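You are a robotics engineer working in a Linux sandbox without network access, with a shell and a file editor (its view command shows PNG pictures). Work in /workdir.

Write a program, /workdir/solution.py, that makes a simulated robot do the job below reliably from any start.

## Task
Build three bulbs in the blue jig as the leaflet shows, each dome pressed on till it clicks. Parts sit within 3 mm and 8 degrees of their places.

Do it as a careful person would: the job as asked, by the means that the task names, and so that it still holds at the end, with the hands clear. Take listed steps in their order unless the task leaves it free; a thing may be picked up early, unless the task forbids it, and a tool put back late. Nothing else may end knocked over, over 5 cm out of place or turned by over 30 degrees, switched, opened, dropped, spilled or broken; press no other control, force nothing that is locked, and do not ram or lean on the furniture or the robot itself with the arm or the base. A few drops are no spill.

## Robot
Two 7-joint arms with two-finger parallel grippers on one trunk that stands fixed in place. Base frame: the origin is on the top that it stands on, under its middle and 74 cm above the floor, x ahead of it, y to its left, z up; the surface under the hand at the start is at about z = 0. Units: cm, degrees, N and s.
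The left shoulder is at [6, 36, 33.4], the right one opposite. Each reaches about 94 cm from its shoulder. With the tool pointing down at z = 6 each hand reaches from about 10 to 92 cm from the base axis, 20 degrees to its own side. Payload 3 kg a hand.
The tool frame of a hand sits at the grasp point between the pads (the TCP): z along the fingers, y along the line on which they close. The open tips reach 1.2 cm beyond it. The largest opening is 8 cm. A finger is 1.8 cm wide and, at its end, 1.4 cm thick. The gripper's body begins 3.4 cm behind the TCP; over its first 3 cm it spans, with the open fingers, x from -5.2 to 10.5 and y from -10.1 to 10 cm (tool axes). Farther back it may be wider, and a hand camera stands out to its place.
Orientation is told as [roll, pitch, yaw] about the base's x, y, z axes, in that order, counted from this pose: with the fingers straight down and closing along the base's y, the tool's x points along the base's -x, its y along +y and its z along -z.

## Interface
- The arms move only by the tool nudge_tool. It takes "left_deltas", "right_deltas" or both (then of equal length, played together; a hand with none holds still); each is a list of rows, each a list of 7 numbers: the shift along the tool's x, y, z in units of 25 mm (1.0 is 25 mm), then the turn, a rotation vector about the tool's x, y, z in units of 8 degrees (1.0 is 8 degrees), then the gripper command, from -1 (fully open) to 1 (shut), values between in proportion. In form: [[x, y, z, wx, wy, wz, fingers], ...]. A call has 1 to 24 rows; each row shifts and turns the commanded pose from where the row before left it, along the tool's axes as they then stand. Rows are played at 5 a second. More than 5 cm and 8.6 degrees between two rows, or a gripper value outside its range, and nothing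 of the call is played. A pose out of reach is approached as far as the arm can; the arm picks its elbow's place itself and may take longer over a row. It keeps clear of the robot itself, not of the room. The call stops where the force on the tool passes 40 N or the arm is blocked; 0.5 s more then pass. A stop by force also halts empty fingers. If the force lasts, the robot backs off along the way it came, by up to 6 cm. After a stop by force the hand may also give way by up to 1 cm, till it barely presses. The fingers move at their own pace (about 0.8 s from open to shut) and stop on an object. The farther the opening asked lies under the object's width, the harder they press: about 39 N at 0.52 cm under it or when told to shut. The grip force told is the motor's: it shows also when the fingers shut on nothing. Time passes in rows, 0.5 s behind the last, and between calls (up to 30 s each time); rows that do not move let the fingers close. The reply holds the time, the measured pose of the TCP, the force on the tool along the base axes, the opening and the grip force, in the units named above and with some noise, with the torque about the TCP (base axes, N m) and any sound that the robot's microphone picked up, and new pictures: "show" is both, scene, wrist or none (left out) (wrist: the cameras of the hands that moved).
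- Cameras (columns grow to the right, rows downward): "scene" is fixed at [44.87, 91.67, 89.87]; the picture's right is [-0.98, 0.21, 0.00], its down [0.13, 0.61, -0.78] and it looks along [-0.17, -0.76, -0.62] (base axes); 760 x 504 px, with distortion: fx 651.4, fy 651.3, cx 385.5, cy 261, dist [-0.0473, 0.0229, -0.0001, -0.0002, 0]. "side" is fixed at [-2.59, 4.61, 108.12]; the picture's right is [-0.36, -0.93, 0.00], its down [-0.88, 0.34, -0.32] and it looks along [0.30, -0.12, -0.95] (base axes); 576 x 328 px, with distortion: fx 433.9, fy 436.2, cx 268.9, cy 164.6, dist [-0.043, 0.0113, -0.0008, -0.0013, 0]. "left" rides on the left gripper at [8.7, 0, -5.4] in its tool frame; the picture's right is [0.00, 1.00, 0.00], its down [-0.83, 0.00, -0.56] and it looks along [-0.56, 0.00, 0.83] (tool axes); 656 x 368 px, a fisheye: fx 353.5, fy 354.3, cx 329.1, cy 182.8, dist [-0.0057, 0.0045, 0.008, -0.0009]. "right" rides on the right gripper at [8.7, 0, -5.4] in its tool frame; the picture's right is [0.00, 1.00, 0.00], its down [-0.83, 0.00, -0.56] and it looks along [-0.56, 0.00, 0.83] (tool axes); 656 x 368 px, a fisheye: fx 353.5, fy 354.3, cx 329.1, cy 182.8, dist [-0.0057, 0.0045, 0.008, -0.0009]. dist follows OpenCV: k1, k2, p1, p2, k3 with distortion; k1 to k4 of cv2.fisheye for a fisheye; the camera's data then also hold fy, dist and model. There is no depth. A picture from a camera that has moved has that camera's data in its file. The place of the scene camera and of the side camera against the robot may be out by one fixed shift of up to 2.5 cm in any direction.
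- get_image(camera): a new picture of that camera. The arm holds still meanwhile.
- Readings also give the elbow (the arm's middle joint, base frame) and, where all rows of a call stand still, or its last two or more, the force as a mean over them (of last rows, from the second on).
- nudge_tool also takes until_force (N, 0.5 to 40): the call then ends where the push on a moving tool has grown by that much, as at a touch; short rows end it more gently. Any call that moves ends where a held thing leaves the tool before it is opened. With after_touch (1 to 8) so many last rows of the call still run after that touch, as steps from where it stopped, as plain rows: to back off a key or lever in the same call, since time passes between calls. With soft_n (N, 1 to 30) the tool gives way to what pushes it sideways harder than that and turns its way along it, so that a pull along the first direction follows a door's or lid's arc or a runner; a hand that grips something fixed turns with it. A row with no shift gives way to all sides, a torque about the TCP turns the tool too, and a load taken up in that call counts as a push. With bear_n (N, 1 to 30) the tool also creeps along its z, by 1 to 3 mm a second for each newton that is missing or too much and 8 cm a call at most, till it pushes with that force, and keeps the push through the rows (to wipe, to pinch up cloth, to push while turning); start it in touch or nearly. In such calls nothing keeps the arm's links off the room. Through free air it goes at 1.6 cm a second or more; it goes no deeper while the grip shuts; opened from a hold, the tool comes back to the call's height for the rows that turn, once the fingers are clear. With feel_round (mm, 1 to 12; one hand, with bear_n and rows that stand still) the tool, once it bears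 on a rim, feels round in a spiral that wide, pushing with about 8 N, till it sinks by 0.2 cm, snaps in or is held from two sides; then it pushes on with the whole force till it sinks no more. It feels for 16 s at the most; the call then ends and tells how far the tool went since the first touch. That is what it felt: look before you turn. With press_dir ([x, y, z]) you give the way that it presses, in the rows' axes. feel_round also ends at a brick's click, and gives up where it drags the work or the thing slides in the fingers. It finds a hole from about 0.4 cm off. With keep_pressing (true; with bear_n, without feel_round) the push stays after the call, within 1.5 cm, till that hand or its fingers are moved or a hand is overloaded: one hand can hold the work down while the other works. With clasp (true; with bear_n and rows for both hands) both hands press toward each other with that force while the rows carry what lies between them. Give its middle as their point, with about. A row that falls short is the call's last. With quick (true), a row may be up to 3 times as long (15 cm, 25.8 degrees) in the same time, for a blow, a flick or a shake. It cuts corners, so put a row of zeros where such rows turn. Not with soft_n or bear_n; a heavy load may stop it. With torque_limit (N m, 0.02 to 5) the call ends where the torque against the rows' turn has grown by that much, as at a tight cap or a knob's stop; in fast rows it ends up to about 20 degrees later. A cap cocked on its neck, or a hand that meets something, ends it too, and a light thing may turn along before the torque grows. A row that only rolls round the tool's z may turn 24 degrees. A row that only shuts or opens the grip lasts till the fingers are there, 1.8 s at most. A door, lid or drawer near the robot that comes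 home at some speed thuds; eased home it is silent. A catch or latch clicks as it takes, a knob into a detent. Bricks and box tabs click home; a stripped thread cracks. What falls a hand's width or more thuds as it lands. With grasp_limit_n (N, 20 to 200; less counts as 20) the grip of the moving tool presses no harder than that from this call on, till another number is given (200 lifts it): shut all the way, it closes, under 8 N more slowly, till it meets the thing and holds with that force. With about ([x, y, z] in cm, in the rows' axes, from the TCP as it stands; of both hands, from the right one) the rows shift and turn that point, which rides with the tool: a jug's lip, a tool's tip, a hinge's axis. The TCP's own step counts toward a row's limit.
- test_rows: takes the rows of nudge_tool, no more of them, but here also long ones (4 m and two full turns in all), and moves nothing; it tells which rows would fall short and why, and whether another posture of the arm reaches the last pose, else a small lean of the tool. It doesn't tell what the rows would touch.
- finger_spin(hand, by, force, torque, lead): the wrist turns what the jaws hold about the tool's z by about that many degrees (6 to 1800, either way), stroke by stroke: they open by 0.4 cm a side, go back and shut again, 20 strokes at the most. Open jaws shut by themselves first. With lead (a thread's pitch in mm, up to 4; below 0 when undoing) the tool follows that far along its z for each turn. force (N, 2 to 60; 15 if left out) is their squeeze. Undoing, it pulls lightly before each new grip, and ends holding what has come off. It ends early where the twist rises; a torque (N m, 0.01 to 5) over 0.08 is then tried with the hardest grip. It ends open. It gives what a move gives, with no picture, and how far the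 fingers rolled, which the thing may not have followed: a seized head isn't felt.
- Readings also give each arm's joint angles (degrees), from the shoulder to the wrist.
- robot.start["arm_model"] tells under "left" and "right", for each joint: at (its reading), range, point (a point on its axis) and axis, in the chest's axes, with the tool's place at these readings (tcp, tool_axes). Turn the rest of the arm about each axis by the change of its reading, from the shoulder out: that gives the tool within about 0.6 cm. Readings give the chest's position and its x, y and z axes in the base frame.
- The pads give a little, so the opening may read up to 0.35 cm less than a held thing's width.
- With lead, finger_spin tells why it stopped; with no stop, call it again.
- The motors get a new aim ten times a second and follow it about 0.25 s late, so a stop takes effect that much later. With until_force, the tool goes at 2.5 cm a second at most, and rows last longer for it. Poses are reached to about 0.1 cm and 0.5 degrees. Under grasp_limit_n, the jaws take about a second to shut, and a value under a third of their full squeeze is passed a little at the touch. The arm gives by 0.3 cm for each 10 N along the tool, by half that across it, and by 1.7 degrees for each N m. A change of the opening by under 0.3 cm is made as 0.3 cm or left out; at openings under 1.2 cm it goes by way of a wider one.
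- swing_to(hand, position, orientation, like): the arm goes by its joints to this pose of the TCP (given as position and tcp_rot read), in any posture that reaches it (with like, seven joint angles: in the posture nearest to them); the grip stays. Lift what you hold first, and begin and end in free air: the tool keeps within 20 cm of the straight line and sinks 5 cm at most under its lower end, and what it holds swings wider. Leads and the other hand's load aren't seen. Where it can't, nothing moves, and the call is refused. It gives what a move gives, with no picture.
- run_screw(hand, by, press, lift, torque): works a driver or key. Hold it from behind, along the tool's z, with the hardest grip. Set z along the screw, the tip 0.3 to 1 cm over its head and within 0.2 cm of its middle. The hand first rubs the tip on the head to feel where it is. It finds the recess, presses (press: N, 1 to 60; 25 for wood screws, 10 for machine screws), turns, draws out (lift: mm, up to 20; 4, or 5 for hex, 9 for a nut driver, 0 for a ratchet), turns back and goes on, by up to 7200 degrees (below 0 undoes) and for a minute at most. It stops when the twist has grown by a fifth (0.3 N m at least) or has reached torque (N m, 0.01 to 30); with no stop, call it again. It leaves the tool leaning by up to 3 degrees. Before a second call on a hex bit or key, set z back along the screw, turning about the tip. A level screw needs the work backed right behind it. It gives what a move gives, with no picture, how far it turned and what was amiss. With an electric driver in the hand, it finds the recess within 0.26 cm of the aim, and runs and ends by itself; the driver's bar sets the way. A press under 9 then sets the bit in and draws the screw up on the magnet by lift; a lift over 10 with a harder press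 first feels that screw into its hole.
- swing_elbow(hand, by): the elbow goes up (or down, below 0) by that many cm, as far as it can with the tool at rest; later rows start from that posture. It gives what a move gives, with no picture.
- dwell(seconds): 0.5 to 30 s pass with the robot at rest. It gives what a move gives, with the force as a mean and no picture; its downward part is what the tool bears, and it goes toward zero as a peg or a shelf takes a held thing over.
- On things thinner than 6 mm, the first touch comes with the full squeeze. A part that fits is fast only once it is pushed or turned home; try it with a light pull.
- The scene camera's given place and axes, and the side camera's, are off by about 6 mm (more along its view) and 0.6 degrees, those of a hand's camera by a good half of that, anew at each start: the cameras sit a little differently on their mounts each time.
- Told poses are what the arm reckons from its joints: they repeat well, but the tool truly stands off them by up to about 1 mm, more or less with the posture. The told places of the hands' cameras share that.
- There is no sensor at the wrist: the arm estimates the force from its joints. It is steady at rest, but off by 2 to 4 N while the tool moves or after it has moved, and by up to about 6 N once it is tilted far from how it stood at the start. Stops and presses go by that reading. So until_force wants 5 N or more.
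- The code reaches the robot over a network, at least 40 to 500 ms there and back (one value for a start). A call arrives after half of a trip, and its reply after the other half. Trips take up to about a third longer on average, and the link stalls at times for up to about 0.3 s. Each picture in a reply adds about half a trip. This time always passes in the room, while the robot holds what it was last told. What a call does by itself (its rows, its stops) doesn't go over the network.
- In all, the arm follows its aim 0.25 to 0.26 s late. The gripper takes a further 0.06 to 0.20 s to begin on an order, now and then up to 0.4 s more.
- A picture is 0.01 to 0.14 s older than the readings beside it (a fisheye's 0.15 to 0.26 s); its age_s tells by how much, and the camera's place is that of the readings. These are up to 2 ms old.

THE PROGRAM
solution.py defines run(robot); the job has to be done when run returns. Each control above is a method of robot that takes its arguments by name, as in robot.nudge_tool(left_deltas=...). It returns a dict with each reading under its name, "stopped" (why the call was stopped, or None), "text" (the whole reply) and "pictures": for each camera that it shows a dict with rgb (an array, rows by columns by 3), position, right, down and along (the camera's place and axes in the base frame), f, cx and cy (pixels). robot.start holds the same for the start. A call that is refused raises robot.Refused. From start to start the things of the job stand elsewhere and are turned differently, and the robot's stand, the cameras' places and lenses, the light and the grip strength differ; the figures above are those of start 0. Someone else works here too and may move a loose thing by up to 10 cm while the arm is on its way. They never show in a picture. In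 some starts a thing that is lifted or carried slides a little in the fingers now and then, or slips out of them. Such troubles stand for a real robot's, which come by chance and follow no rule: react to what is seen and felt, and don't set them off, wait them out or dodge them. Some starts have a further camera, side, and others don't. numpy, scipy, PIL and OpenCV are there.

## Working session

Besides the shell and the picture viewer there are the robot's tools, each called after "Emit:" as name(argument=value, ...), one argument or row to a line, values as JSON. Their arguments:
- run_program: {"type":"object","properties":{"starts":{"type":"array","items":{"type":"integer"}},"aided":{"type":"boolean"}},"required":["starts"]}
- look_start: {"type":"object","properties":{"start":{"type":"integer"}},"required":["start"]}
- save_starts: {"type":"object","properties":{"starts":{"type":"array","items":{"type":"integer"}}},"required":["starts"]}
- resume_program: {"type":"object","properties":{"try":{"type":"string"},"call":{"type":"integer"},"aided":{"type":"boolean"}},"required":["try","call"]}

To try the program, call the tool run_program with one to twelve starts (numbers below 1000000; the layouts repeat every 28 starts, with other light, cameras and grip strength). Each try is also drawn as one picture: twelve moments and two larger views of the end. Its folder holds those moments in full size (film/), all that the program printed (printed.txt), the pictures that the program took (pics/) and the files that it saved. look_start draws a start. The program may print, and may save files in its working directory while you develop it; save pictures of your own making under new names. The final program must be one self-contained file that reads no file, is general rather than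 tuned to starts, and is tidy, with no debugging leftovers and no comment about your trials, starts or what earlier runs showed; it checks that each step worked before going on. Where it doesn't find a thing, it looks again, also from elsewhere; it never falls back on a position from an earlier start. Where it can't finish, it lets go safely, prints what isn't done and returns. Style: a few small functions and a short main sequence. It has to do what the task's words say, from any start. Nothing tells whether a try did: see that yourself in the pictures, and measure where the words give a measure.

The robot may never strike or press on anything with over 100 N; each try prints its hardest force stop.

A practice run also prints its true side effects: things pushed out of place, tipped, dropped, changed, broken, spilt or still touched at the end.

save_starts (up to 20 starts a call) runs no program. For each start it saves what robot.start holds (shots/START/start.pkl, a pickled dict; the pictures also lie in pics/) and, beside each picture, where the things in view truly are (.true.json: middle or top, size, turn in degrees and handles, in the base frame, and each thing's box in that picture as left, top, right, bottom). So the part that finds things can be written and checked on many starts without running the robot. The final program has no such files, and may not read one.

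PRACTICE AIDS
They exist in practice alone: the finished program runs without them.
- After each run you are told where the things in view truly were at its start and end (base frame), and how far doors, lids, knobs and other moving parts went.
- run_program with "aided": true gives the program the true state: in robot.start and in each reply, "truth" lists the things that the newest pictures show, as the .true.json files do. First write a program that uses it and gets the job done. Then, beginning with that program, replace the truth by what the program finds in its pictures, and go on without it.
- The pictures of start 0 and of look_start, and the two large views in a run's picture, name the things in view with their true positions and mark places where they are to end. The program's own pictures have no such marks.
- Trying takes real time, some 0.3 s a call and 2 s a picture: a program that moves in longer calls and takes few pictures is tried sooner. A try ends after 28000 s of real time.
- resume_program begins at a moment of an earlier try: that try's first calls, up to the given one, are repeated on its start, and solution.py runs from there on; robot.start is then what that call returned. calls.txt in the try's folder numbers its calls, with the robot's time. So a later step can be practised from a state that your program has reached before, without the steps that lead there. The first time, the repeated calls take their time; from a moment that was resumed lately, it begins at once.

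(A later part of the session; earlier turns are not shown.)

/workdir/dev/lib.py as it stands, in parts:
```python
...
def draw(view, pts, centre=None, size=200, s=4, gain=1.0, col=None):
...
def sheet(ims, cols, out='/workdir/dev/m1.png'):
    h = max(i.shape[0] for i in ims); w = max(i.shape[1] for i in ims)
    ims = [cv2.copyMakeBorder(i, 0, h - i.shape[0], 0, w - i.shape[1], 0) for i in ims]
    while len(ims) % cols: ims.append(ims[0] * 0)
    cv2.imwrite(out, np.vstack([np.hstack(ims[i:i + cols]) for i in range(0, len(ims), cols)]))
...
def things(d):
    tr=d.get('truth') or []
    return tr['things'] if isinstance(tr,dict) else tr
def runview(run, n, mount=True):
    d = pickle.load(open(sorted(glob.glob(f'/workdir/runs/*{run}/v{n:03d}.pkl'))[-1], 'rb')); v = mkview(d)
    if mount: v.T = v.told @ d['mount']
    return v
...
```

```bash
cd /workdir && cat src/65_bench.py src/75_look.py
```

```text
# ---------------------------------------------------------------- what is known of the bench

REACH_ALONG = 58        # the job's things lie within this distance to either side of the jig
WALL = 44               # and the wall stands this far behind it
CEILING = 90            # the arms keep under this height
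ROOMY, TIGHT, GRAZING = 0.35, 0.05, -0.4        # gaps between a hand at work and the outlines of the things round it
CELLS = grid(MAP_X, MAP_Y, [1.5]).reshape(len(MAP_X), len(MAP_Y), 3)


def bare(view):
    return ramp(np.abs(view.grey - 80), 45, 25) * ramp(np.abs(view.blue), 0.08, 0.04)


def guess_jig(views):
    blue = mosaic(views, lambda view: ramp(view.blue, 0.07, 0.14), JIG_TOP)
    return find_oblong(blue, mosaic(views, bare, 0.5), (12.45, 2.97), range(-180, 0, 5))


class Bench:
    def __init__(self):
        self.jig = self.tray = None
        self.origin = pose([24, 0, 0])      # the base's axes at the jig; till it is found, as near as it may be
        self.fixed = [level(13), self.across(14, 27.5)]     # till more has been seen
        self.screens = []           # corners of things that hide the top
        self.parts = []             # the loose ones
        self.bulbs = [[], [], []]   # the parts that sit in each socket
        self.unchecked = None       # the plan by which a part was put in that has still to be checked
        self.strokes = []           # from where and by how much the robot has tried to drag parts
        self.seen = np.zeros(CELLS.shape[:2], bool)
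        self.margin = ROOMY

    def but(self, **changes):
        other = copy(self)
        vars(other).update(changes)
        return other

    def set_jig(self, T):
        first, self.origin = self.jig is None, pose(T[:3, 3] * [1, 1, 0])
        self.jig = self.origin @ pose(rotation=turn(Z, yaw_of(T[:3, 0])))
        if first:
            self.fixed = [level(LOOSE_HEIGHT), self.across(14, 27.5), *self.surroundings()]

    def across(self, behind, height, span=(-200, 200)):
        """All that lies farther than this behind the jig, up to the height."""
        return box(self.origin, (behind, 90), span, (0, height))

    def surroundings(self):
        """Room for whatever stands beyond the job's own stretch of the bench."""
        spans = (-200, -REACH_ALONG - 6), (REACH_ALONG + 6, 200)
        return [self.across(behind, height, span) for span in spans for behind, height in ((-14, 13), (19, 27.5))]

    def find_fixtures(self, views):
        near = np.abs(CELLS[..., 1] - self.jig[1, 3]) < REACH_ALONG - 15
        self.fixed = [*self.surroundings(), box(self.jig, (-12.5, 12.5), (-3, 3), (0, JIG_TOP)),
                      box(self.jig, (-14.7, 14.7), (-1.15, 1.15), (0, 0.32))]
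        self.fixed += [drum(self.jig @ pose(x * X), 0.5, (0, 0.55)) for x in (-13.55, 13.55)]
        self.fixed += [drum(self.jig @ pose(i * PITCH * X), 1.8, (0, 3.1)) for i in (-1, 0, 1)]

        white = mosaic(views, whiteness, 0.3)
        foot, score = find_oblong(white, 1 - white, (21, 1.2), np.arange(-120, -60, 1.5), near, open_back=True)
        if score > 0.6:
            board = foot @ pose(-1.2 * Y, turn(X, -36))
            self.fixed += [box(board, (-21.7, 21.7), (-0.5, 9), (0, 33.2)), box(foot, (-21.7, 21.7), (6, 21), (0, 10))]
            self.screens.append(np.vstack([apply(board, grid([-22, 22], [-0.3], [0, 33])),
                                           apply(foot, grid([-22, 22], [21], [0]))]))
        else:
            self.fixed.append(self.across(19, 27.5))

        dark = mosaic(views, lambda view: ramp(view.grey, 95, 45) * ramp(np.abs(view.blue), 0.08, 0.04), 0.6)
        tray, score = find_oblong(dark, (1 - dark) * mosaic(views, bare, 0.6), TRAY_HALF, range(-180, 0, 3), near)
        if score > 0.12:
            self.tray = tray = fit_tray(views, tray)
            self.fixed.append(box(tray, *np.outer(TRAY_HALF + 0.1, [-1, 1]), (0, TRAY_TOP)))
            for x in (-7.7, 0, 7.7):
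                self.fixed += [drum(tray @ pose([x, -4, 0]), 1.9, (0, 2.5)),
                               box(tray, (x - 1.2, x + 1.2), (3.8, 5.6), (0, 1.6))]

        red = mosaic(views, lambda view: ramp(view.red, 0.15, 0.25), 3) > 0.5
        labels, count = ndimage.label(ndimage.binary_opening(red & (np.abs(CELLS[..., 0] - 25) < 25), iterations=3))
        for i in range(count):
            centre, size, angle = cv2.minAreaRect(CELLS[labels == i + 1, :2].astype(np.float32))
            spans = np.outer(np.add(size, 1.5), [-0.5, 0.5])
            self.fixed.append(box(pose([*centre, 0], turn(Z, angle)), *spans, (0, 3.1)))

    def on_tray(self, point):
        return self.tray is not None and (np.abs(apply(inv(self.tray), point)[:2]) < TRAY_HALF).all()

    def floor(self, point):
        if (np.abs(apply(inv(self.jig), point)[:2]) < [12.45, 2.97]).all():
            return JIG_TOP
        return TRAY_TOP * self.on_tray(point)

    def within(self, points):
        return (np.abs(points - self.jig[:3, 3] + 3 * X)[..., :2] < [31, REACH_ALONG]).all(-1)

    def solids(self, without=()):
        parts = [part for part in sum(self.bulbs, self.parts) if part not in without]
        room = [self.across(WALL, 150), box(pose(), (-90, 120), (-200, 200), (CEILING, 200))]
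        return room + MAST + self.fixed + [solid for part in parts for solid in part.solids]

    def seat(self, kind, socket):
        """Where a part belongs. The driver's board is toward the robot, and all else goes by the body."""
        if self.bulbs[socket]:
            return self.bulbs[socket][0].T @ pose((kind.seat - BODY.seat) * Z)
        return self.jig @ pose([(socket - 1) * PITCH, 0, kind.seat])

    def open_sockets(self, kind):
        return [i for i, bulb in enumerate(self.bulbs) if len(bulb) == KINDS.index(kind)]

    def loose(self, kind):
        return [part for part in self.parts if part.kind is kind]

    def missing(self, kind):
        return sum(len(bulb) <= KINDS.index(kind) for bulb in self.bulbs) - len(self.loose(kind))

    def notice(self, view):
        """Brings the list of loose parts up to date with a picture."""
        for corners in self.screens + [part.hull for bulb in self.bulbs for part in bulb]:
            view.hide(corners)
        rows, columns = view.grey.shape
        ground = view.on_level(grid(range(rows), range(columns))[:, ::-1].reshape(rows, columns, 2), 2.0)
        allowed = self.within(ground) & (view.hidden == 0) & (unit(view.eye - ground)[..., 2] > 0.64)
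        found = find_white_parts(view, allowed, self.floor) + find_drivers(view, allowed, self.floor)
        found = [part for part in found if view.shows(view.project(part.hull)).mean() > 0.75]
        for part in found:
            view.hide(part.hull)

        def plain(points):
            round_them = view.shows(view.project(points[..., None, :] + circle(2.5, 0, 8))).all(-1)
            return round_them & (unit(view.eye - points)[..., 2] > 0.75)

        self.seen |= plain(CELLS) & (np.linalg.norm(view.eye - CELLS, axis=-1) < 52)
        for old in list(self.parts):
            room = 1.5 if old.kind is DRIVER else 3.5
            new = min((p for p in found if (p.kind is DRIVER) == (old.kind is DRIVER)),
                      key=lambda p: np.linalg.norm(p.middle - old.middle), default=None)
            if new and np.linalg.norm(new.middle - old.middle) < room:
                found.remove(new)
                if new.distance < max(old.distance, 30):
                    old.update(new)
            elif plain(old.middle) and np.linalg.norm(old.middle - view.eye) < max(old.distance, 35):
                self.parts.remove(old)
        self.parts += found
# ---------------------------------------------------------------- looking round

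def go(arm, bench, q, T):
    arm.other.park(bench.solids())
    arm.travel(q, bench.solids(), T)


def from_above(swivel, tilt, R):
    return abs(swivel) / 120 + abs(tilt) / 12


def look_at(arms, bench, point, distance, dislike=from_above):
    """A picture of the point by the arm that can take it best, or None."""
    point = np.array(point, float)
    options = [(*arm.viewpoint(point, distance, bench.solids(), dislike), arm) for arm in arms]
    for _, q, T, arm in sorted(options, key=lambda option: option[0] + option[3].parked):
        if q is not None:
            try:
                go(arm, bench, q, T)
            except Stuck:
                continue
            view = arm.look()
            arm.hide_robot(view)
            return view
    return None


def find_jig(arms, bench):
    """Looks along the bench for a blue oblong, and makes sure of it from right above."""
    views = []
    for y, distance in ((-20, 55), (10, 50), (-45, 50), (-20, 42), (40, 50), (-70, 50)):
        views += filter(None, [look_at(arms, bench, [30, y, 0], distance)])
        jig, score = guess_jig(views)
        view = score > 0.3 and look_at(arms, bench, jig[:3, 3], 42)
        if view:
            views.append(view)
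            jig, match = fit_jig(view, guess_jig([view])[0], [1, 1, 0.5, 0.5, 0.5, 3], (10, 6, 4, 3, 2))
            if match > 0.7:
                return bench.set_jig(jig)
    raise Stuck('the jig was not found')


def calibrate(arm, bench, swivels):
    """Learns from pictures of the jig how the hand's camera sits, and where the jig is."""
    views = []
    for wanted, distance in zip(swivels, (20, 27, 20)):
        def dislike(swivel, tilt, R):
            return abs(swivel - wanted) / 30 + np.degrees(np.arccos(-R[2, 2])) / 15

        tries = (look_at([arm], bench, apply(bench.jig, 2 * Z), distance + more, dislike) for more in (0, 8, 20))
        views += islice(filter(None, tries), 1)
    views = [view for view in views if view.shows(view.project(apply(bench.jig, grid([-9, 9], [0], [2])))).any()]
    if views:
        mount, jig, match = fit_mount(views, bench.jig)
        if match > 0.6:
            arm.mount, arm.calibrated = mount, True
            bench.set_jig(jig)


def survey(arms, bench):
    """Finds the jig, the things round it and the parts."""
    find_jig(arms, bench)
    for swivels in ((-90, 0, 90), (-45, 20, 60)):
        for arm in sorted(arms, key=lambda arm: -abs(bench.jig[1, 3] - arm.base[1])):
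            if not arm.calibrated:
                calibrate(arm, bench, swivels)
    points = [(x, bench.jig[1, 3] + y, 0) for x, y in ((18, -36), (40, -36), (40, 0), (18, 0), (18, 40), (40, 40))]
    views = list(filter(None, (look_at(arms, bench, point, 42) for point in points)))
    bench.find_fixtures(views)
    for view in views:
        bench.notice(view)
    search(arms, bench, KINDS, bench.jig[:3, 3], 36)


def search(arms, bench, kinds, near, distance, dislike=from_above):
    """Looks at what has not been seen, the nearest first, till no part of these kinds is missing."""
    robot = [*MAST[:1], *(drum(pose(arm.base), 9, (0, 9)) for arm in arms)]
    wanted = bench.within(CELLS) & (clearance(balls_of(CELLS.reshape(-1, 3), 0)[:, None], robot + bench.fixed)
                                    > 0).reshape(CELLS.shape[:2])
    remote = np.linalg.norm(CELLS - near, axis=-1)
    for _ in range(14):
        wanted &= ~bench.seen
        need = cv2.GaussianBlur(wanted.astype(np.float32), (0, 0), 7) * wanted
        if need.max() < 0.1 or all(bench.missing(kind) <= 0 for kind in kinds):
            return
        point = CELLS.reshape(-1, 3)[((need > 0.1) * (need + 0.3) / (remote + 15)).argmax()]
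        wanted &= np.linalg.norm(CELLS - point, axis=-1) > 7
        view = look_at(arms, bench, point, distance, dislike)
        if view:
            bench.notice(view)


def search_anew(arms, bench, kind, near):
    """Goes over the whole bench for a part that is missing: from above, from the side and from nearer by.

    Where there seem to be too many of another kind, it may have been taken for one of them."""
    for distance, slant in ((36, 0), (30, 24), (28, 0)):
        for part in sorted(bench.parts, key=lambda part: np.linalg.norm(part.middle - near)):
            if bench.missing(kind) > 0 > bench.missing(part.kind) and part in bench.parts and not part.inspected:
                with suppress(Stuck):
                    inspect(arms, bench, part)
        if bench.missing(kind) > 0:
            bench.seen[:] = False
            search(arms, bench, [kind], near, distance, lambda swivel, tilt, R: from_above(swivel, tilt - slant, R))


def inspect(arms, bench, part):
    """Takes a close look at a loose part, and forgets it if it isn't there."""
    def dislike(swivel, tilt, R):
        return abs(swivel) / 120 + (abs(tilt - 24) / 10 if part.kind is DRIVER else tilt / 12 + 3 * (tilt > 20))

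    for distance in (16, 21, 26, 33, 42)[part.kind is not BODY or not part.upright:]:
        view = look_at(arms, bench, part.middle, distance, dislike)
        if view is None:
            continue
        part.distance = np.inf
        bench.notice(view)
        if part not in bench.parts:
            raise Stuck(f'the {part.kind.name} is gone')
        part.inspected = np.isfinite(part.distance)
        if part.inspected and part.kind is BODY and part.upright:
            angle = pocket_turn(view, part.T)
            part.T, part.inspected = part.T @ pose(rotation=turn(Z, angle or 0)), angle is not None
        if part.inspected:
            return
    bench.parts.remove(part)
    raise Stuck(f"the {part.kind.name} can't be made out")
```

```bash
cd /workdir && grep -n "373\b" -A14 runs/043_start379/log.txt | cut -c1-250 | head -40; sed -n '/^ *373 /,+12p' runs/043_start379/trace.txt | cut -c1-250; cat dev/lib.py | head -80
```

```text
165: 373  638.8    pic 51 r T[ 21.24 -85.81  11.92][ 21.7  29.4 -70.7]
166: 373  638.8  pick  <plan right <plate [ 20.05 -81.81   0.04] yaw-0 tilt0.0 m1.00 d20> cost5.5 sock2 goal[ 29.26 -46.78   7.1 ] g[ -0.   0. -75.]>
167- 377  643.7    pic 52 r T[ 20.02 -81.84  10.14][  0.2   0.1 -75. ]
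168- 377  643.7    REFIT plate True moved [ 0.01  0.03 -0.02] err [0.06 0.01 0.02] tilt 0.0/0 yaw 0/-143.0
169- 381  651.9  REFUSED swing_to right from T[ 20.03 -81.74  10.13][  0.2   0.1 -75. ] [-71.7  13.6  -1.2 141.5   1.   25.2   1.3] to [ 35.52 -53.6   21.39] [ -62.46   -8.63   45.03  145.36  158.    -27.   -153.87] other [-76.1 -10.1  -3.5 105.1  -0
170- 382  655.4  REFUSED swing_to right from T[ 35.64 -78.25  21.36][-12.6 -33.  -47.6] [-66.9   2.4  21.7 143.7  78.4  -0.9 -75. ] to [ 35.52 -53.6   21.39] [ -62.46   -8.63   45.03  145.36  158.    -27.   -153.87] other [-76.1 -10.1  -3.5 105.1  -0
171- 383  656.6  ! ght ha  thing left the tool; the commanded pose thud [ 36.03 -77.44  21.83] w 0.0 foot 20.51
172- 383  656.6  recover  
173- 384  658.2    search   [body driver plate dome] [ 36.03 -77.44  21.83] 36
174- 387  662.9      pic 53 r T[ 38.41 -80.88  28.23][ 16.3  31.5 -52.6]
175- 390  666.6      pic 54 r T[ 43.31 -91.84  28.27][  33.3   22.1 -109.1]
176- 393  671.1      pic 55 r T[ 30.27 -62.61  28.24][ 14.2  32.1 -46.3]
177- 396  675.3      pic 56 r T[ 51.17 -56.29  28.28][  7.1  33.8 -23.4]
178- 399  680.5      pic 57 r T[  1.08 -92.16  28.27][ 28.3  25.7 -91.9]
179- 402  685.2      pic 58 r T[  2.89 -57.64  28.24][ 29.2  25.2 -94.5]
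180- 405  691.2      pic 59 r T[ 26.49 -29.26  28.28][-5.4 33.6 17.8]
 373  638.8 inspect r get_i  T[ 21.24 -85.81  11.92][ 21.7  29.4 -70.7] w0.00 F [-1.  0.  2.]   
 374  640.5 pick r nudge n1 g3.30 grasp=25 T[ 21.23 -85.81  11.92][ 21.7  29.4 -70.7] w3.30 F [-1.  0.  3.]   
 375  642.6 pick r swing off2 T[ 20.02 -81.83  10.13][  0.2   0.  -75. ] w3.30 F [ 1. -2.  2.] [-73.  14.   0. 141.   0.  25.   2.]  
 376  643.7 pick r dwell  T[ 20.02 -81.84  10.14][  0.2   0.1 -75. ] w3.30 F [ 1. -2.  2.]   
 377  643.7 pick r get_i  T[ 20.02 -81.84  10.14][  0.2   0.1 -75. ] w3.30 F [ 1. -2.  2.]   
 378  644.7 pick r nudge n1 g3.30  T[ 20.07 -81.75  10.14][  0.2   0.1 -75. ] w3.30 F [ 1. -1.  2.]   
 379  648.7 pick r nudge n9 g3.30 until=8 T[ 20.08 -81.85   1.58][  0.2   0.1 -75. ] w3.30 F [ 0. -0.  1.]   
 380  650.1 pick r nudge n1 g0.00 grasp=25 T[ 20.08 -81.85   1.59][  0.2   0.1 -75. ] w1.10 F [ 0. -0.  1.]   
 381  651.9 pick r nudge n6 g0.00  T[ 20.03 -81.74  10.13][  0.2   0.1 -75. ] w1.10 F [-0. -0. -0.]   
 382  655.4  r swing off1 T[ 35.64 -78.25  21.36][-12.6 -33.  -47.6] w1.10 F [-0. -2. -0.] [-67.   2.  22. 144.  78.  -1. -75.]  
 383  656.6  r swing off35 T[ 36.03 -77.44  21.83][-14.3 -33.3 -46. ] w0.00 F [-1. -1.  2.] [-66.   2.  22. 144.  84.  -3. -80.] stopped (right han thud
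 384  658.2 recover r dwell  T[ 35.93 -77.39  21.74][-14.1 -33.1 -46.1] w0.00 F [-0. -1.  2.]   
 385  661.8 search r swing off1 T[ 38.39 -80.89  28.24][ 16.2  31.4 -52.7] w0.00 F [-2. -1.  3.] [-56.  26.   3.  88.  -1. 100.   1.]  
import pickle, time, glob, json, sys, os
for _f in sorted(glob.glob('/workdir/src/*.py')): exec(compile(open(_f).read(), _f, 'exec'))
np.set_printoptions(precision=2, suppress=True, linewidth=200)
def loadview(f, off=None):
    d = pickle.load(open(f, 'rb')); v = View(d['pic'], tool=pose(d['p'], d['R'])); v.d = d
    if off is not None: v.T = v.told @ twist(off)
    return v
def draw(view, pts, centre=None, size=200, s=4, gain=1.0, col=None):
    im = np.clip(view.rgb[:, :, ::-1] * gain, 0, 255).astype(np.uint8)
    px = [view.project(p) if p.shape[-1] == 3 else p for p in pts]
    c = np.concatenate([p.reshape(-1, 2) for p in px]).mean(0) if centre is None else view.project(centre)
    w, h = (size, size) if np.isscalar(size) else size
    o = np.round(c - [w / 2, h / 2])
    M = np.array([[s, 0, -o[0] * s], [0, s, -o[1] * s]], float)
    im = cv2.warpAffine(im, M, (int(w * s), int(h * s)), flags=cv2.INTER_CUBIC)
    cols = [(0, 0, 255), (0, 255, 0), (255, 255, 0), (255, 0, 255), (0, 255, 255), (255, 128, 0)]
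    for i, p in enumerate(px):
        for q in p.reshape(-1, 2): cv2.circle(im, tuple(int(a) for a in np.round((q - o) * s * 4)), 4, cols[i % 6], -1, cv2.LINE_AA, 2)
    return im[::-1, ::-1].copy()
def sheet(ims, cols, out='/workdir/dev/m1.png'):
    h = max(i.shape[0] for i in ims); w = max(i.shape[1] for i in ims)
    ims = [cv2.copyMakeBorder(i, 0, h - i.shape[0], 0, w - i.shape[1], 0) for i in ims]
    while len(ims) % cols: ims.append(ims[0] * 0)
    cv2.imwrite(out, np.vstack([np.hstack(ims[i:i + cols]) for i in range(0, len(ims), cols)]))
def mkview(d, off=None):
    v = View(d['pic']); v.tool = pose(d['p'], d['R']); v.d = d
    if off is not None: v.T = v.told @ twist(off)
    if 'w' in d: hide_fingers(v, v.tool, d['w'])
    return v
def loadview(f, off=None): return mkview(pickle.load(open(f, 'rb')), off)
def show_edges(v, shape, T, size=260, s=2.5, gain=1.0, centre=None):
    e = shape(apply(inv(T), v.eye)); P = apply(T, e[:, 0]); ok = v.shows(v.project(P))
    return draw(v, [P[~ok], P[ok]], size=size, s=s, gain=gain, centre=centre)
def things(d):
    tr=d.get('truth') or []
    return tr['things'] if isinstance(tr,dict) else tr
def runview(run, n, mount=True):
    d = pickle.load(open(sorted(glob.glob(f'/workdir/runs/*{run}/v{n:03d}.pkl'))[-1], 'rb')); v = mkview(d)
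    if mount: v.T = v.told @ d['mount']
    return v
def calls_of(run):
    f=open(sorted(glob.glob(f'/workdir/runs/*{run}/calls.pkl'))[-1],'rb'); out=[]
    try:
        while True: out.append(pickle.load(f))
    except EOFError: return out
```

```bash
cd /workdir && cat src/55_shapes.py src/60_find.py
```

```text
# ---------------------------------------------------------------- what the things look like

PITCH = 8.8             # between the jig's sockets
JIG_TOP, TRAY_TOP = 1.15, 0.6
TRAY_HALF = np.array([11.4, 7.15])

BODY_PROFILE = np.array([(0, 2.4), (1.18, 2.4), (2.85, 5.7), (2.85, 6.8), (0, 6.8)])
PLATE_PROFILE = np.array([(0, 0), (2.53, 0), (2.53, 0.15), (0, 0.15)])
KNOB_PROFILE = np.array([(0, 0.15), (0.6, 0.15), (0.6, 1.4), (0, 1.4)])
DOME_PROFILE = np.array([(0, 0), (2.55, 0)] + [(2.95 * np.cos(a), 1.15 + 2.95 * np.sin(a))
                                               for a in np.radians(np.linspace(-12, 90, 18))])


def body_edges(eye):
    outline = lathe_outline(BODY_PROFILE, eye)
    if eye[2] < -5:     # the cap stands before it
        return outline[np.min([passes(outline, eye, z) for z in (0, 1.2, 2.3)], 0) > 1.3]
    return np.concatenate([outline, hoop(2.68, 6.8, 1, eye, 36)]) if eye[2] > 9.5 else outline


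def plate_edges(eye):
    disc = lathe_outline(PLATE_PROFILE, eye)
    if eye[2] < 0:
        return disc
    return np.concatenate([disc[passes(disc, eye, 1.4) > 0.7], lathe_outline(KNOB_PROFILE, eye, 24) * [[1], [-1]]])


def dome_edges(eye):
    return lathe_outline(DOME_PROFILE, eye)


def jig_outline(eye):
    """The long sides of the jig's plate, and its ends beside the clamps; blue counts as bright."""
    edges = []
    for side in (1, -1):
        z = JIG_TOP if eye[1] * side < 2.97 else 0.0
        edges.append(line([-12.45, side * 2.97, z], [12.45, side * 2.97, z], -side * Y, eye, 40))
        z = JIG_TOP if eye[0] * side < 12.45 else 0.0
        edges += [line([side * 12.45, y * 1.5, z], [side * 12.45, y * 2.9, z], -side * X, eye, 4) for y in (1, -1)]
    edges = np.concatenate(edges)
    return edges[np.min([passes(edges, eye, z, i * PITCH * X) for i in (-1, 0, 1) for z in (2, 3.1)], 0) > 2]


def jig_rings(eye):
    """The near outer and the far inner edges of the sockets' lit tops."""
    edges = []
    for centre in np.outer([-1, 0, 1], PITCH * X):
        out = circle(1.0, 0.0, 40)
        toward, unslotted = out @ unit((eye - centre) * [1, 1, 0]), np.abs(out[:, 1]) > 0.4
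        edges += [hoop(1.8, 3.1, -1, eye, 40, centre)[unslotted & (toward > 0.3)],
                  hoop(1.13, 2.88, 1, eye, 40, centre)[unslotted & (toward < -0.3)]]
    return np.concatenate(edges)


def tray_edges(eye):
    """The outline of the dark tray."""
    edges = []
    for out, along in ((X, Y), (-X, Y), (Y, X), (-Y, X)):
        far, half = np.abs([out[:2], along[:2]]) @ TRAY_HALF
        middle = far * out + TRAY_TOP * (eye @ out < far) * Z
        edges.append(line(middle - half * along, middle + half * along, out, eye, 30))
    return np.concatenate(edges)


def driver_blocks(eye):
    """The driver's convex pieces from back to front, each with how green and how yellow it is."""
    board = [(grid([-0.8, 0.8], [-0.45, -0.29], [0, 3]), (1, 0))]
    coil = [(grid([-0.73, 0.73], [-0.29, 0.45], [0.1, 1.2]), (0, 1))]
    caps = [(np.vstack([circle(0.37, z, 12) + [x, 0.08, 0] for z in (1.7, 2.95)]), (0.3, 0)) for x in (-0.4, 0.4)]
    pieces = coil + caps if eye[2] > 1.5 else caps + coil
    return board + pieces if eye[1] > -0.29 else pieces + board


class Kind:
    """A kind of part. Its frame has its origin in the middle of its foot and z up along its axis."""

    def __init__(self, name, edges, middle, height, width, grip, seat, solids, balls, rests):
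        self.name, self.edges, self.solids, self.balls = name, edges, solids, np.vstack(balls)
        self.middle, self.height = middle * Z, height
        self.width = width          # between the fingers
        self.grip = grip            # how far above its foot the fingertips end: along its axis, and across it
        self.seat = seat            # how far above the top its foot is in a finished bulb
        self.rests = rests          # the poses in which it can lie on a level top, each with the yaws that differ


def lying(axis, angle, pivot, height, roll=0):
    """A part's pose when it is tipped over about the point at pivot on its axis, which comes to lie at height."""
    return pose(height * Z, turn(axis, angle) @ turn(Z, roll)) @ pose(-pivot * Z)


BODY = Kind('body', body_edges, 5.0, 6.8, 5.7, (4.75, 5.3), 1.2,
            lambda T: [drum(T, 1.4, (0, 2.8)), drum(T, 2.1, (2.8, 4.2)), drum(T, 2.85, (4.2, 6.8))],
            [[0, 0, 1.2, 1.2], [0, 0, 3.4, 1.6], balls_of(circle(1.9, 5.85, 10), 0.95)],
            [(pose(), [0]), (lying(Y, 72.5, 5.0, 2.5), range(0, 360, 20)), (lying(Y, 180, 6.8, 0), [0])])
DRIVER = Kind('driver', None, 1.5, 3.0, 0.9, (2.5, 1.0), 4.0,
              lambda T: [box(T, (-0.8, 0.8), (-0.45, 0.45), (0, 3))],
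              [balls_of(grid([-0.4, 0.4], [0], [0.45, 1.5, 2.55]), 0.45)],
              [(T, range(0, 360, 15)) for T in [pose()] + [lying(Y, 90, 1.5, height, roll) for roll, height in (
                  (0, 0.8), (90, 0.45), (180, 0.8), (270, 0.45))]])
PLATE = Kind('plate', plate_edges, 0.15, 1.4, 1.2, (0.4, 0.4), 7.1,
             lambda T: [drum(T, 2.55, (0, 0.15)), drum(T, 0.6, (0, 1.4))],
             [balls_of(circle(2.2, 0.35, 16), 0.35), [0, 0, 0.7, 0.7]],
             [(pose(), [0])])
DOME = Kind('dome', dome_edges, 1.15, 4.1, 5.9, (0.5, 0.5), 7.35,
            lambda T: [drum(T, 2.95, (0, 2.7)), drum(T, 2.5, (2.7, 4.1))],
            [balls_of(circle(1.8, 1.15, 10), 1.15), [0, 0, 2.1, 2.0]],
            [(pose(), [0])])
KINDS = [BODY, DRIVER, PLATE, DOME]


class Part:
    def __init__(self, kind, T, match=1.0, distance=0.0):
        self.kind, self.T = kind, T
        self.match, self.distance = match, distance     # how well it fitted its picture, and from how far
        self.inspected = False                          # whether it has been seen from nearby, its turn included
        self.moved = False                              # whether the robot has set it down where it is
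        self.missed = []                                # arms and tool poses with which it wasn't picked up

    def update(self, new):
        """Takes over a new sighting. A round part that has kept its place has also kept its turn."""
        tipped = abs(tilt_of(new.T) - tilt_of(self.T)) > 20
        if self.kind is not new.kind or tipped or np.linalg.norm(new.middle - self.middle) > 0.8:
            self.inspected = False
        elif self.upright and self.kind is not DRIVER:
            new.T = pose(new.T[:3, 3], self.T[:3, :3])
        self.kind, self.T, self.match, self.distance = new.kind, new.T, new.match, new.distance

    @property
    def middle(self):
        return apply(self.T, self.kind.middle)

    @property
    def upright(self):
        return tilt_of(self.T) < 20

    @property
    def on_head(self):
        return tilt_of(self.T) > 135

    @property
    def solids(self):
        return self.kind.solids(self.T)

    @property
    def hull(self):
        balls = carried(self.T, self.kind.balls)
        return (balls[:, None, :3] + balls[:, None, 3:] * unit(grid(*[[-1, 0, 1]] * 3))).reshape(-1, 3)
# ---------------------------------------------------------------- finding things

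MAP_X, MAP_Y = np.arange(-10, 80, 0.5), np.arange(-120, 110, 0.5)


def ramp(image, low, high):
    return np.clip((image - low) / (high - low), 0, 1).astype(np.float32)


def whiteness(view):
    return ramp(view.grey, 105, 135) * ramp(np.abs(view.blue), 0.08, 0.05)


def mosaic(views, feature, z):
    """A map of the feature on the level z, NaN where no picture shows it."""
    cells = grid(MAP_X, MAP_Y, [z]).reshape(len(MAP_X), len(MAP_Y), 3)
    total, weight = 0.0, 0.0
    for view in views:
        pixels = view.project(cells)
        steep = view.shows(pixels) * (np.maximum(unit(view.eye - cells)[..., 2] - 0.45, 0)) ** 2
        total, weight = total + steep * sample(feature(view), pixels), weight + steep
    return np.where(weight > 0, total / np.maximum(weight, 1e-9), np.nan)


def find_oblong(inside, around, half, yaws, allowed=True, open_back=False):
    """The pose of the oblong that best has the one map within it and the other round it, and its score up to 1."""
    n = int(2 * np.hypot(*half)) + 6
    cells = grid(*[np.arange(-n, n + 1) / 2] * 2, [0]).reshape(2 * n + 1, -1, 3)
    best = -np.inf, None
    for yaw in yaws:
        local = cells @ turn(Z, yaw)
        out = (np.abs(local[..., :2]) - half).max(-1)
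        kernels = ramp(out, 0.25, -0.25), ramp(out, -0.25, 0.25) * (out < 2) * (not open_back or local[..., 1] < 0)
        score = allowed * sum(cv2.filter2D(np.nan_to_num(values, nan=0.3).astype(np.float32), -1, kernel / kernel.sum())
                              for values, kernel in zip((inside, around), kernels)) - 1
        i, j = np.unravel_index(score.argmax(), score.shape)
        if score[i, j] > best[0]:
            best = score[i, j], pose([MAP_X[i], MAP_Y[j], 0], turn(Z, yaw))
    return best[::-1]


def stood(rest, kind, point, yaw, floor):
    """The pose of a part that rests on the floor with its middle over the point."""
    T = pose([0, 0, floor], turn(Z, yaw)) @ rest
    return shifted(T, (point - apply(T, kind.middle)) * [1, 1, 0])


def on_sight(view, pixel, rest, kind, floor):
    """Where the middle of a resting part is when it is seen at the pixel, and the height of what it rests on."""
    height = apply(rest, kind.middle)[2]
    z = floor(view.on_level(pixel, height + 0.3))
    return view.on_level(pixel, height + z), z


def guess_white_parts(view, pixel, floor):
    """The likeliest pose near the pixel for each way in which a white part can rest, the best first."""
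    patch, pixels, to_patch = view.patch(view.grey, view.on_level(pixel, 2.0), 17, 8)
    slopes = np.stack([cv2.Sobel(patch, cv2.CV_32F, *order) / 8 for order in ((1, 0), (0, 1))], -1)
    strength = ramp(np.linalg.norm(slopes, axis=-1), 2, 10)
    agreement = [ramp(unit(slopes) @ direction[:2], 0.8, 0.95) * strength for direction in circle(1, 0, 16)]
    agreement = np.stack([np.where(view.shows(pixels), cv2.dilate(a, np.ones((3, 3))), 0.35) for a in agreement])
    n = len(patch)
    shifts = grid(*[range(-24, 25, 2)] * 2).astype(int)
    guesses = []
    for kind in (BODY, PLATE, DOME):
        for rest, yaws in kind.rests:
            point, z = on_sight(view, pixel, rest, kind, floor)
            tries = []
            for yaw in yaws:
                T = stood(rest, kind, point, yaw, z)
                edges = kind.edges(apply(inv(T), view.eye))[::2]
                spots, beside = (to_patch(apply(T, edges[:, 0] + d * edges[:, 1])) for d in (0, 0.05))
                x, y = np.clip(spots.round().astype(int)[:, None] + shifts, 0, n - 1).T
                scores = agreement[np.round(yaw_of((beside - spots).T) / 22.5).astype(int) % 16, y, x].mean(1)
                tries.append((scores.max(), yaw, pixels[tuple(n // 2 + shifts[scores.argmax(), ::-1])]))
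            score, yaw, where = max(tries, key=lambda t: t[0])
            point, z = on_sight(view, where, rest, kind, floor)
            guesses.append((score, kind, stood(rest, kind, point, yaw, z)))
    return sorted(guesses, key=lambda guess: -guess[0])


def fit_white_part(view, kind, T, lift=0.05, tilt=0.01):
    """The part as it fits the picture near T, or None."""
    upright = tilt_of(T) < 20
    spread = [1, 1, lift, tilt, tilt, 0.01] if upright else [1, 1, max(lift, 0.1), max(tilt, 1), max(tilt, 1), 15]
    far = view.scale(T[:3, 3]) * 0.45
    T, match, shown = fit_pose(view, kind.edges, T, spread, (max(far, 3), max(far / 2, 2.5), 2), pivot=kind.middle[2])
    part = Part(kind, T, match * min(shown + 0.2, 1), np.linalg.norm(T[:3, 3] - view.eye))
    return part if shown > 0.5 and match > 0.5 else None


def find_white_parts(view, allowed, floor):
    """Explains the white in the picture by parts, the largest patch first."""
    left = whiteness(view) * allowed
    scale = view.f[0] / view.eye[2]
    parts = []
    for _ in range(20):
        density = cv2.blur(left, (int(2 * scale),) * 2)
        if density.max() < 0.06:
            break
        pixel = np.array(cv2.minMaxLoc(density)[3], float)
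        guesses = guess_white_parts(view, pixel, floor)
        fits = [fit_white_part(view, kind, T) for score, kind, T in guesses if score > max(0.4, guesses[0][0] - 0.2)]
        fits = [p for p in fits if p and looks_right(view, p)
                and all(np.linalg.norm(p.middle - other.middle) > 3.5 for other in parts)]
        if fits:
            parts.append(max(fits, key=lambda p: p.match))
            outline = cv2.convexHull(view.project(parts[-1].hull).round().astype(np.int32))
            cv2.fillConvexPoly(left, outline, 0)
            cv2.polylines(left, [outline], True, 0, int(0.8 * scale))
        cv2.circle(left, pixel.astype(int), int((1 if fits else 2) * scale), 0, -1)
    return parts


def looks_right(view, part):
    """A dome is white all over, a plate has a dark knob, and a body has a dark cap and is darker inside than out."""
    def grey(radius, z, share=50, side=slice(None)):
        return np.percentile(sample(view.grey, view.project(apply(part.T, circle(radius, z, 24)[side]))), share)

    if part.kind is DOME:
        return min(grey(0.4, 1.15), grey(1.3, 1.15), grey(2, 1.15)) > 105
    if part.kind is PLATE:
        return grey(2.2, 0.15) > max(105, 1.2 * grey(0.3, 1.0))
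    if part.upright:
        return grey(2.77, 6.8) > 1.05 * grey(1.8, 6.8)
    if part.on_head:
        near = circle(1, 0, 24) @ apply(inv(part.T), view.eye) > 0
        return part.match > 0.65 and grey(1.7, 3.4, 50, near) > max(100, 1.14 * grey(1.1, 2.0, 30, near))
    return part.match > 0.65 and min(grey(0.8, 3, 20), grey(1.3, 4, 20), grey(1.8, 5, 50)) > 95


def pocket_turn(view, T):
    """How far the pocket in a body at T is turned from its x axis, or None: its walls show as straight lines."""
    yaws, across, score = np.arange(-90, 90, 1.0), np.linspace(-0.3, 0.3, 13), 0
    for quarter, (out, half) in enumerate([(0.95, 0.55), (0.6, 0.9)] * 2):
        wall = grid(out + across, np.linspace(-half, half, 17), [3.65]).reshape(len(across), -1, 3)
        points = np.einsum('yij,anj->yani', turn(Z, yaws + 90 * quarter), wall)
        profile = sample(np.log(view.grey), view.project(apply(T, points))).mean(2)
        score = score + half * (np.abs(np.diff(profile)) ** 1.5).sum(1)
    score = ndimage.gaussian_filter1d(score, 2, mode='wrap')
    best = yaws[score.argmax()]
    return best if score[np.abs(wrap(yaws - best, 180)) > 25].max() < 0.75 * score.max() else None


def match_driver(view, poses, reach, fineness):
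    """Draws the driver at each pose and slides it over the picture: the best score, pose and pixel of its middle."""
    point = apply(poses[0], DRIVER.middle)
    colours = np.dstack([ramp(view.green, 0, 0.14), ramp(view.yellow, 0.02, 0.24)])
    patch, pixels, to_patch = view.patch(colours, point, 4.4 + 2 * reach, fineness)
    shown = view.shows(pixels).astype(np.float32)
    patch *= shown[..., None]
    rim = int(reach * fineness)
    n = len(patch) - 2 * rim
    blur = 0.9 * fineness / view.scale(point) + 0.3
    best = 0.0, None, None
    for T in poses:
        drawing = np.zeros((3 * n, 3 * n, 2), np.float32)
        for corners, colour in driver_blocks(apply(inv(T), view.eye)):
            outline = cv2.convexHull(np.round((3 * (to_patch(apply(T, corners)) - rim) + 1) * 16).astype(np.int32))
            cv2.fillConvexPoly(drawing, outline, colour, shift=4)
        drawing = cv2.GaussianBlur(cv2.resize(drawing, (n, n), interpolation=cv2.INTER_AREA), (0, 0), blur)
        near = cv2.dilate(ramp(drawing.max(2), 0.05, 0.1), np.ones((int(fineness) | 1,) * 2))
        size = (cv2.matchTemplate(shown, (drawing ** 2).sum(2), cv2.TM_CCORR)
                * cv2.matchTemplate((patch ** 2).sum(2), near, cv2.TM_CCORR))
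        scores = cv2.matchTemplate(patch, drawing, cv2.TM_CCORR) / np.sqrt(np.maximum(size, 1))
        scores = cv2.resize(scores, None, fx=5, fy=5, interpolation=cv2.INTER_CUBIC)
        _, score, _, spot = cv2.minMaxLoc(scores)
        if score > best[0]:
            shift = ((np.array(spot) - 2) / 5 - rim) * view.scale(point) / fineness
            best = score, T, view.project(apply(T, DRIVER.middle)) + shift
    return best


def fit_driver(view, T, turns=range(-12, 13, 3)):
    """The driver as it fits the picture near T, on the same level."""
    for yaws in (turns, (-2, -1, 0, 1, 2)):
        centre = pose(apply(T, DRIVER.middle))
        poses = [centre @ pose(rotation=turn(Z, yaw)) @ inv(centre) @ T for yaw in yaws]
        match, T, pixel = match_driver(view, poses, 0.6, min(2 * view.scale(centre[:3, 3]), 22))
        if T is None:
            return None
        T = shifted(T, view.on_level(pixel, centre[2, 3]) - centre[:3, 3])
    return Part(DRIVER, T, match, np.linalg.norm(T[:3, 3] - view.eye))


def find_drivers(view, allowed, floor):
    """Explains the green and yellow in the picture by drivers."""
    yellow = ramp(view.yellow, 0.08, 0.16) * ramp(view.red, 0.2, 0.14)
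    left = np.maximum(ramp(view.green, 0.025, 0.06), yellow) * allowed
    scale = view.f[0] / view.eye[2]
    parts = []
    for _ in range(8):
        density = cv2.GaussianBlur(left, (0, 0), 0.6 * scale)
        if density.max() < 0.05:
            break
        pixel = np.array(cv2.minMaxLoc(density)[3], float)
        fits = []
        for rest, yaws in DRIVER.rests:
            point, z = on_sight(view, pixel, rest, DRIVER, floor)
            match, T, where = match_driver(view, [stood(rest, DRIVER, point, yaw, z) for yaw in yaws], 1.3, 9)
            if T is not None:
                point, z = on_sight(view, where, rest, DRIVER, floor)
                fits.append((match, stood(rest, DRIVER, point, yaw_of((T @ inv(rest))[:3, 0]), z)))
        fits = [fit_driver(view, T) for match, T in fits if match > max(fit[0] for fit in fits) - 0.06]
        part = max(filter(None, fits), key=lambda p: p.match, default=None)
        if part and part.match > 0.8 and all(np.linalg.norm(part.middle - other.middle) > 1 for other in parts):
            parts.append(part)
            outline = cv2.convexHull(view.project(part.hull).round().astype(np.int32))
            cv2.fillConvexPoly(left, outline, 0)
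            cv2.polylines(left, [outline], True, 0, int(0.6 * scale))
        cv2.circle(left, pixel.astype(int), int(scale), 0, -1)
    return parts


def fit_tray(views, T):
    x, match, _ = fit_edges([(view, view.grey, tray_edges) for view in views],
                            lambda x: [inv(view.T) @ T @ twist(x) for view in views],
                            [1, 1, 0.01, 0.01, 0.01, 2], (8, 5, 3))
    return T @ twist(x * (match > 0.3))


def jig_sights(view):
    return [(view, 400 * view.blue, jig_outline), (view, view.rgb[..., 2], jig_rings)]


def fit_jig(view, T, spread, reaches):
    to_camera = inv(view.T) @ T
    x, match, shown = fit_edges(jig_sights(view), lambda x: [to_camera @ twist(x)] * 2, spread, reaches)
    return T @ twist(x), match * (shown > 0.15)


def fit_mount(views, jig):
    """How the camera really sits against its told place and where the jig is, from pictures of it."""
    for view in views:
        view.T = view.told
        seen, _ = fit_jig(view, jig, [1, 1, 0.4, 0.5, 0.5, 2], (16, 10, 6, 4, 3, 2))
        view.T = jig @ inv(seen) @ view.told
    offsets = [inv(view.T) @ jig for view in views]

    def places(x):
        return [inv(view.told @ twist(x[:6])) @ jig @ twist(x[6:]) for view in views]

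    spread = np.array([0.4] * 3 + [0.4] * 3 + [1, 1, 0.05, 0.05, 0.05, 2])
    corners = grid([-10, 10], [-3, 3], [1.5])
    start = least_squares(lambda x: np.r_[np.ravel([apply(a, corners) - apply(b, corners) for a, b in zip(
        places(x), offsets)]) / 0.1, x / spread], np.zeros(12)).x
    x, match, _ = fit_edges([sight for view in views for sight in jig_sights(view)],
                            lambda x: np.repeat(places(start + x), 2, 0), spread, (4, 3, 2))
    x += start
    return twist(x[:6]), jig @ twist(x[6:]), match
```

```bash
cd /workdir && cat > dev/t_379.py <<'EOF'
exec(open('/workdir/dev/lib.py').read())
ims=[]
for n in (53,92,105):
    v=runview('043_start379',n)
    ims.append(draw(v,[np.array([[36.9,-79.1,0.0]])],centre=np.array([36.9,-79.1,0.5]),size=160,s=3))
    print([t for t in things(v.d) if 'plate' in str(t.get('name'))])
sheet(ims,3)
EOF
python3 dev/t_379.py | cut -c1-900
```

```text
[{'name': 'diode plate', 'centre': [29.3, -29.1, 7.8], 'size': [5.1, 5.1, 1.4], 'yaw': 162.0, 'tilt': 0, 'foot_top_z': [7.1, 8.5]}, {'name': 'diode plate', 'centre': [36.9, -79.1, 0.7], 'size': [5.1, 5.1, 1.4], 'yaw': -163.0, 'tilt': 180, 'foot_top_z': [0.0, 1.4]}, {'name': 'diode plate', 'centre': [29.2, -38.0, 7.8], 'size': [5.1, 5.1, 1.4], 'yaw': -71.0, 'tilt': 0, 'foot_top_z': [7.1, 8.5]}]
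[{'name': 'diode plate', 'centre': [29.3, -29.1, 7.8], 'size': [5.1, 5.1, 1.4], 'yaw': 162.0, 'tilt': 0, 'foot_top_z': [7.1, 8.5]}, {'name': 'diode plate', 'centre': [36.9, -79.1, 0.7], 'size': [5.1, 5.1, 1.4], 'yaw': -163.0, 'tilt': 180, 'foot_top_z': [0.0, 1.4]}, {'name': 'diode plate', 'centre': [29.2, -38.0, 7.8], 'size': [5.1, 5.1, 1.4], 'yaw': -71.0, 'tilt': 0, 'foot_top_z': [7.1, 8.5]}]
[{'name': 'diode plate', 'centre': [29.3, -29.1, 7.8], 'size': [5.1, 5.1, 1.4], 'yaw': 162.0, 'tilt': 0, 'foot_top_z': [7.1, 8.5]}, {'name': 'diode plate', 'centre': [36.9, -79.1, 0.7], 'size': [5.1, 5.1, 1.4], 'yaw': -163.0, 'tilt': 180, 'foot_top_z': [0.0, 1.4]}, {'name': 'diode plate', 'centre': [29.2, -38.0, 7.8], 'size': [5.1, 5.1, 1.4], 'yaw': -71.0, 'tilt': 0, 'foot_top_z': [7.1, 8.5]}]
```

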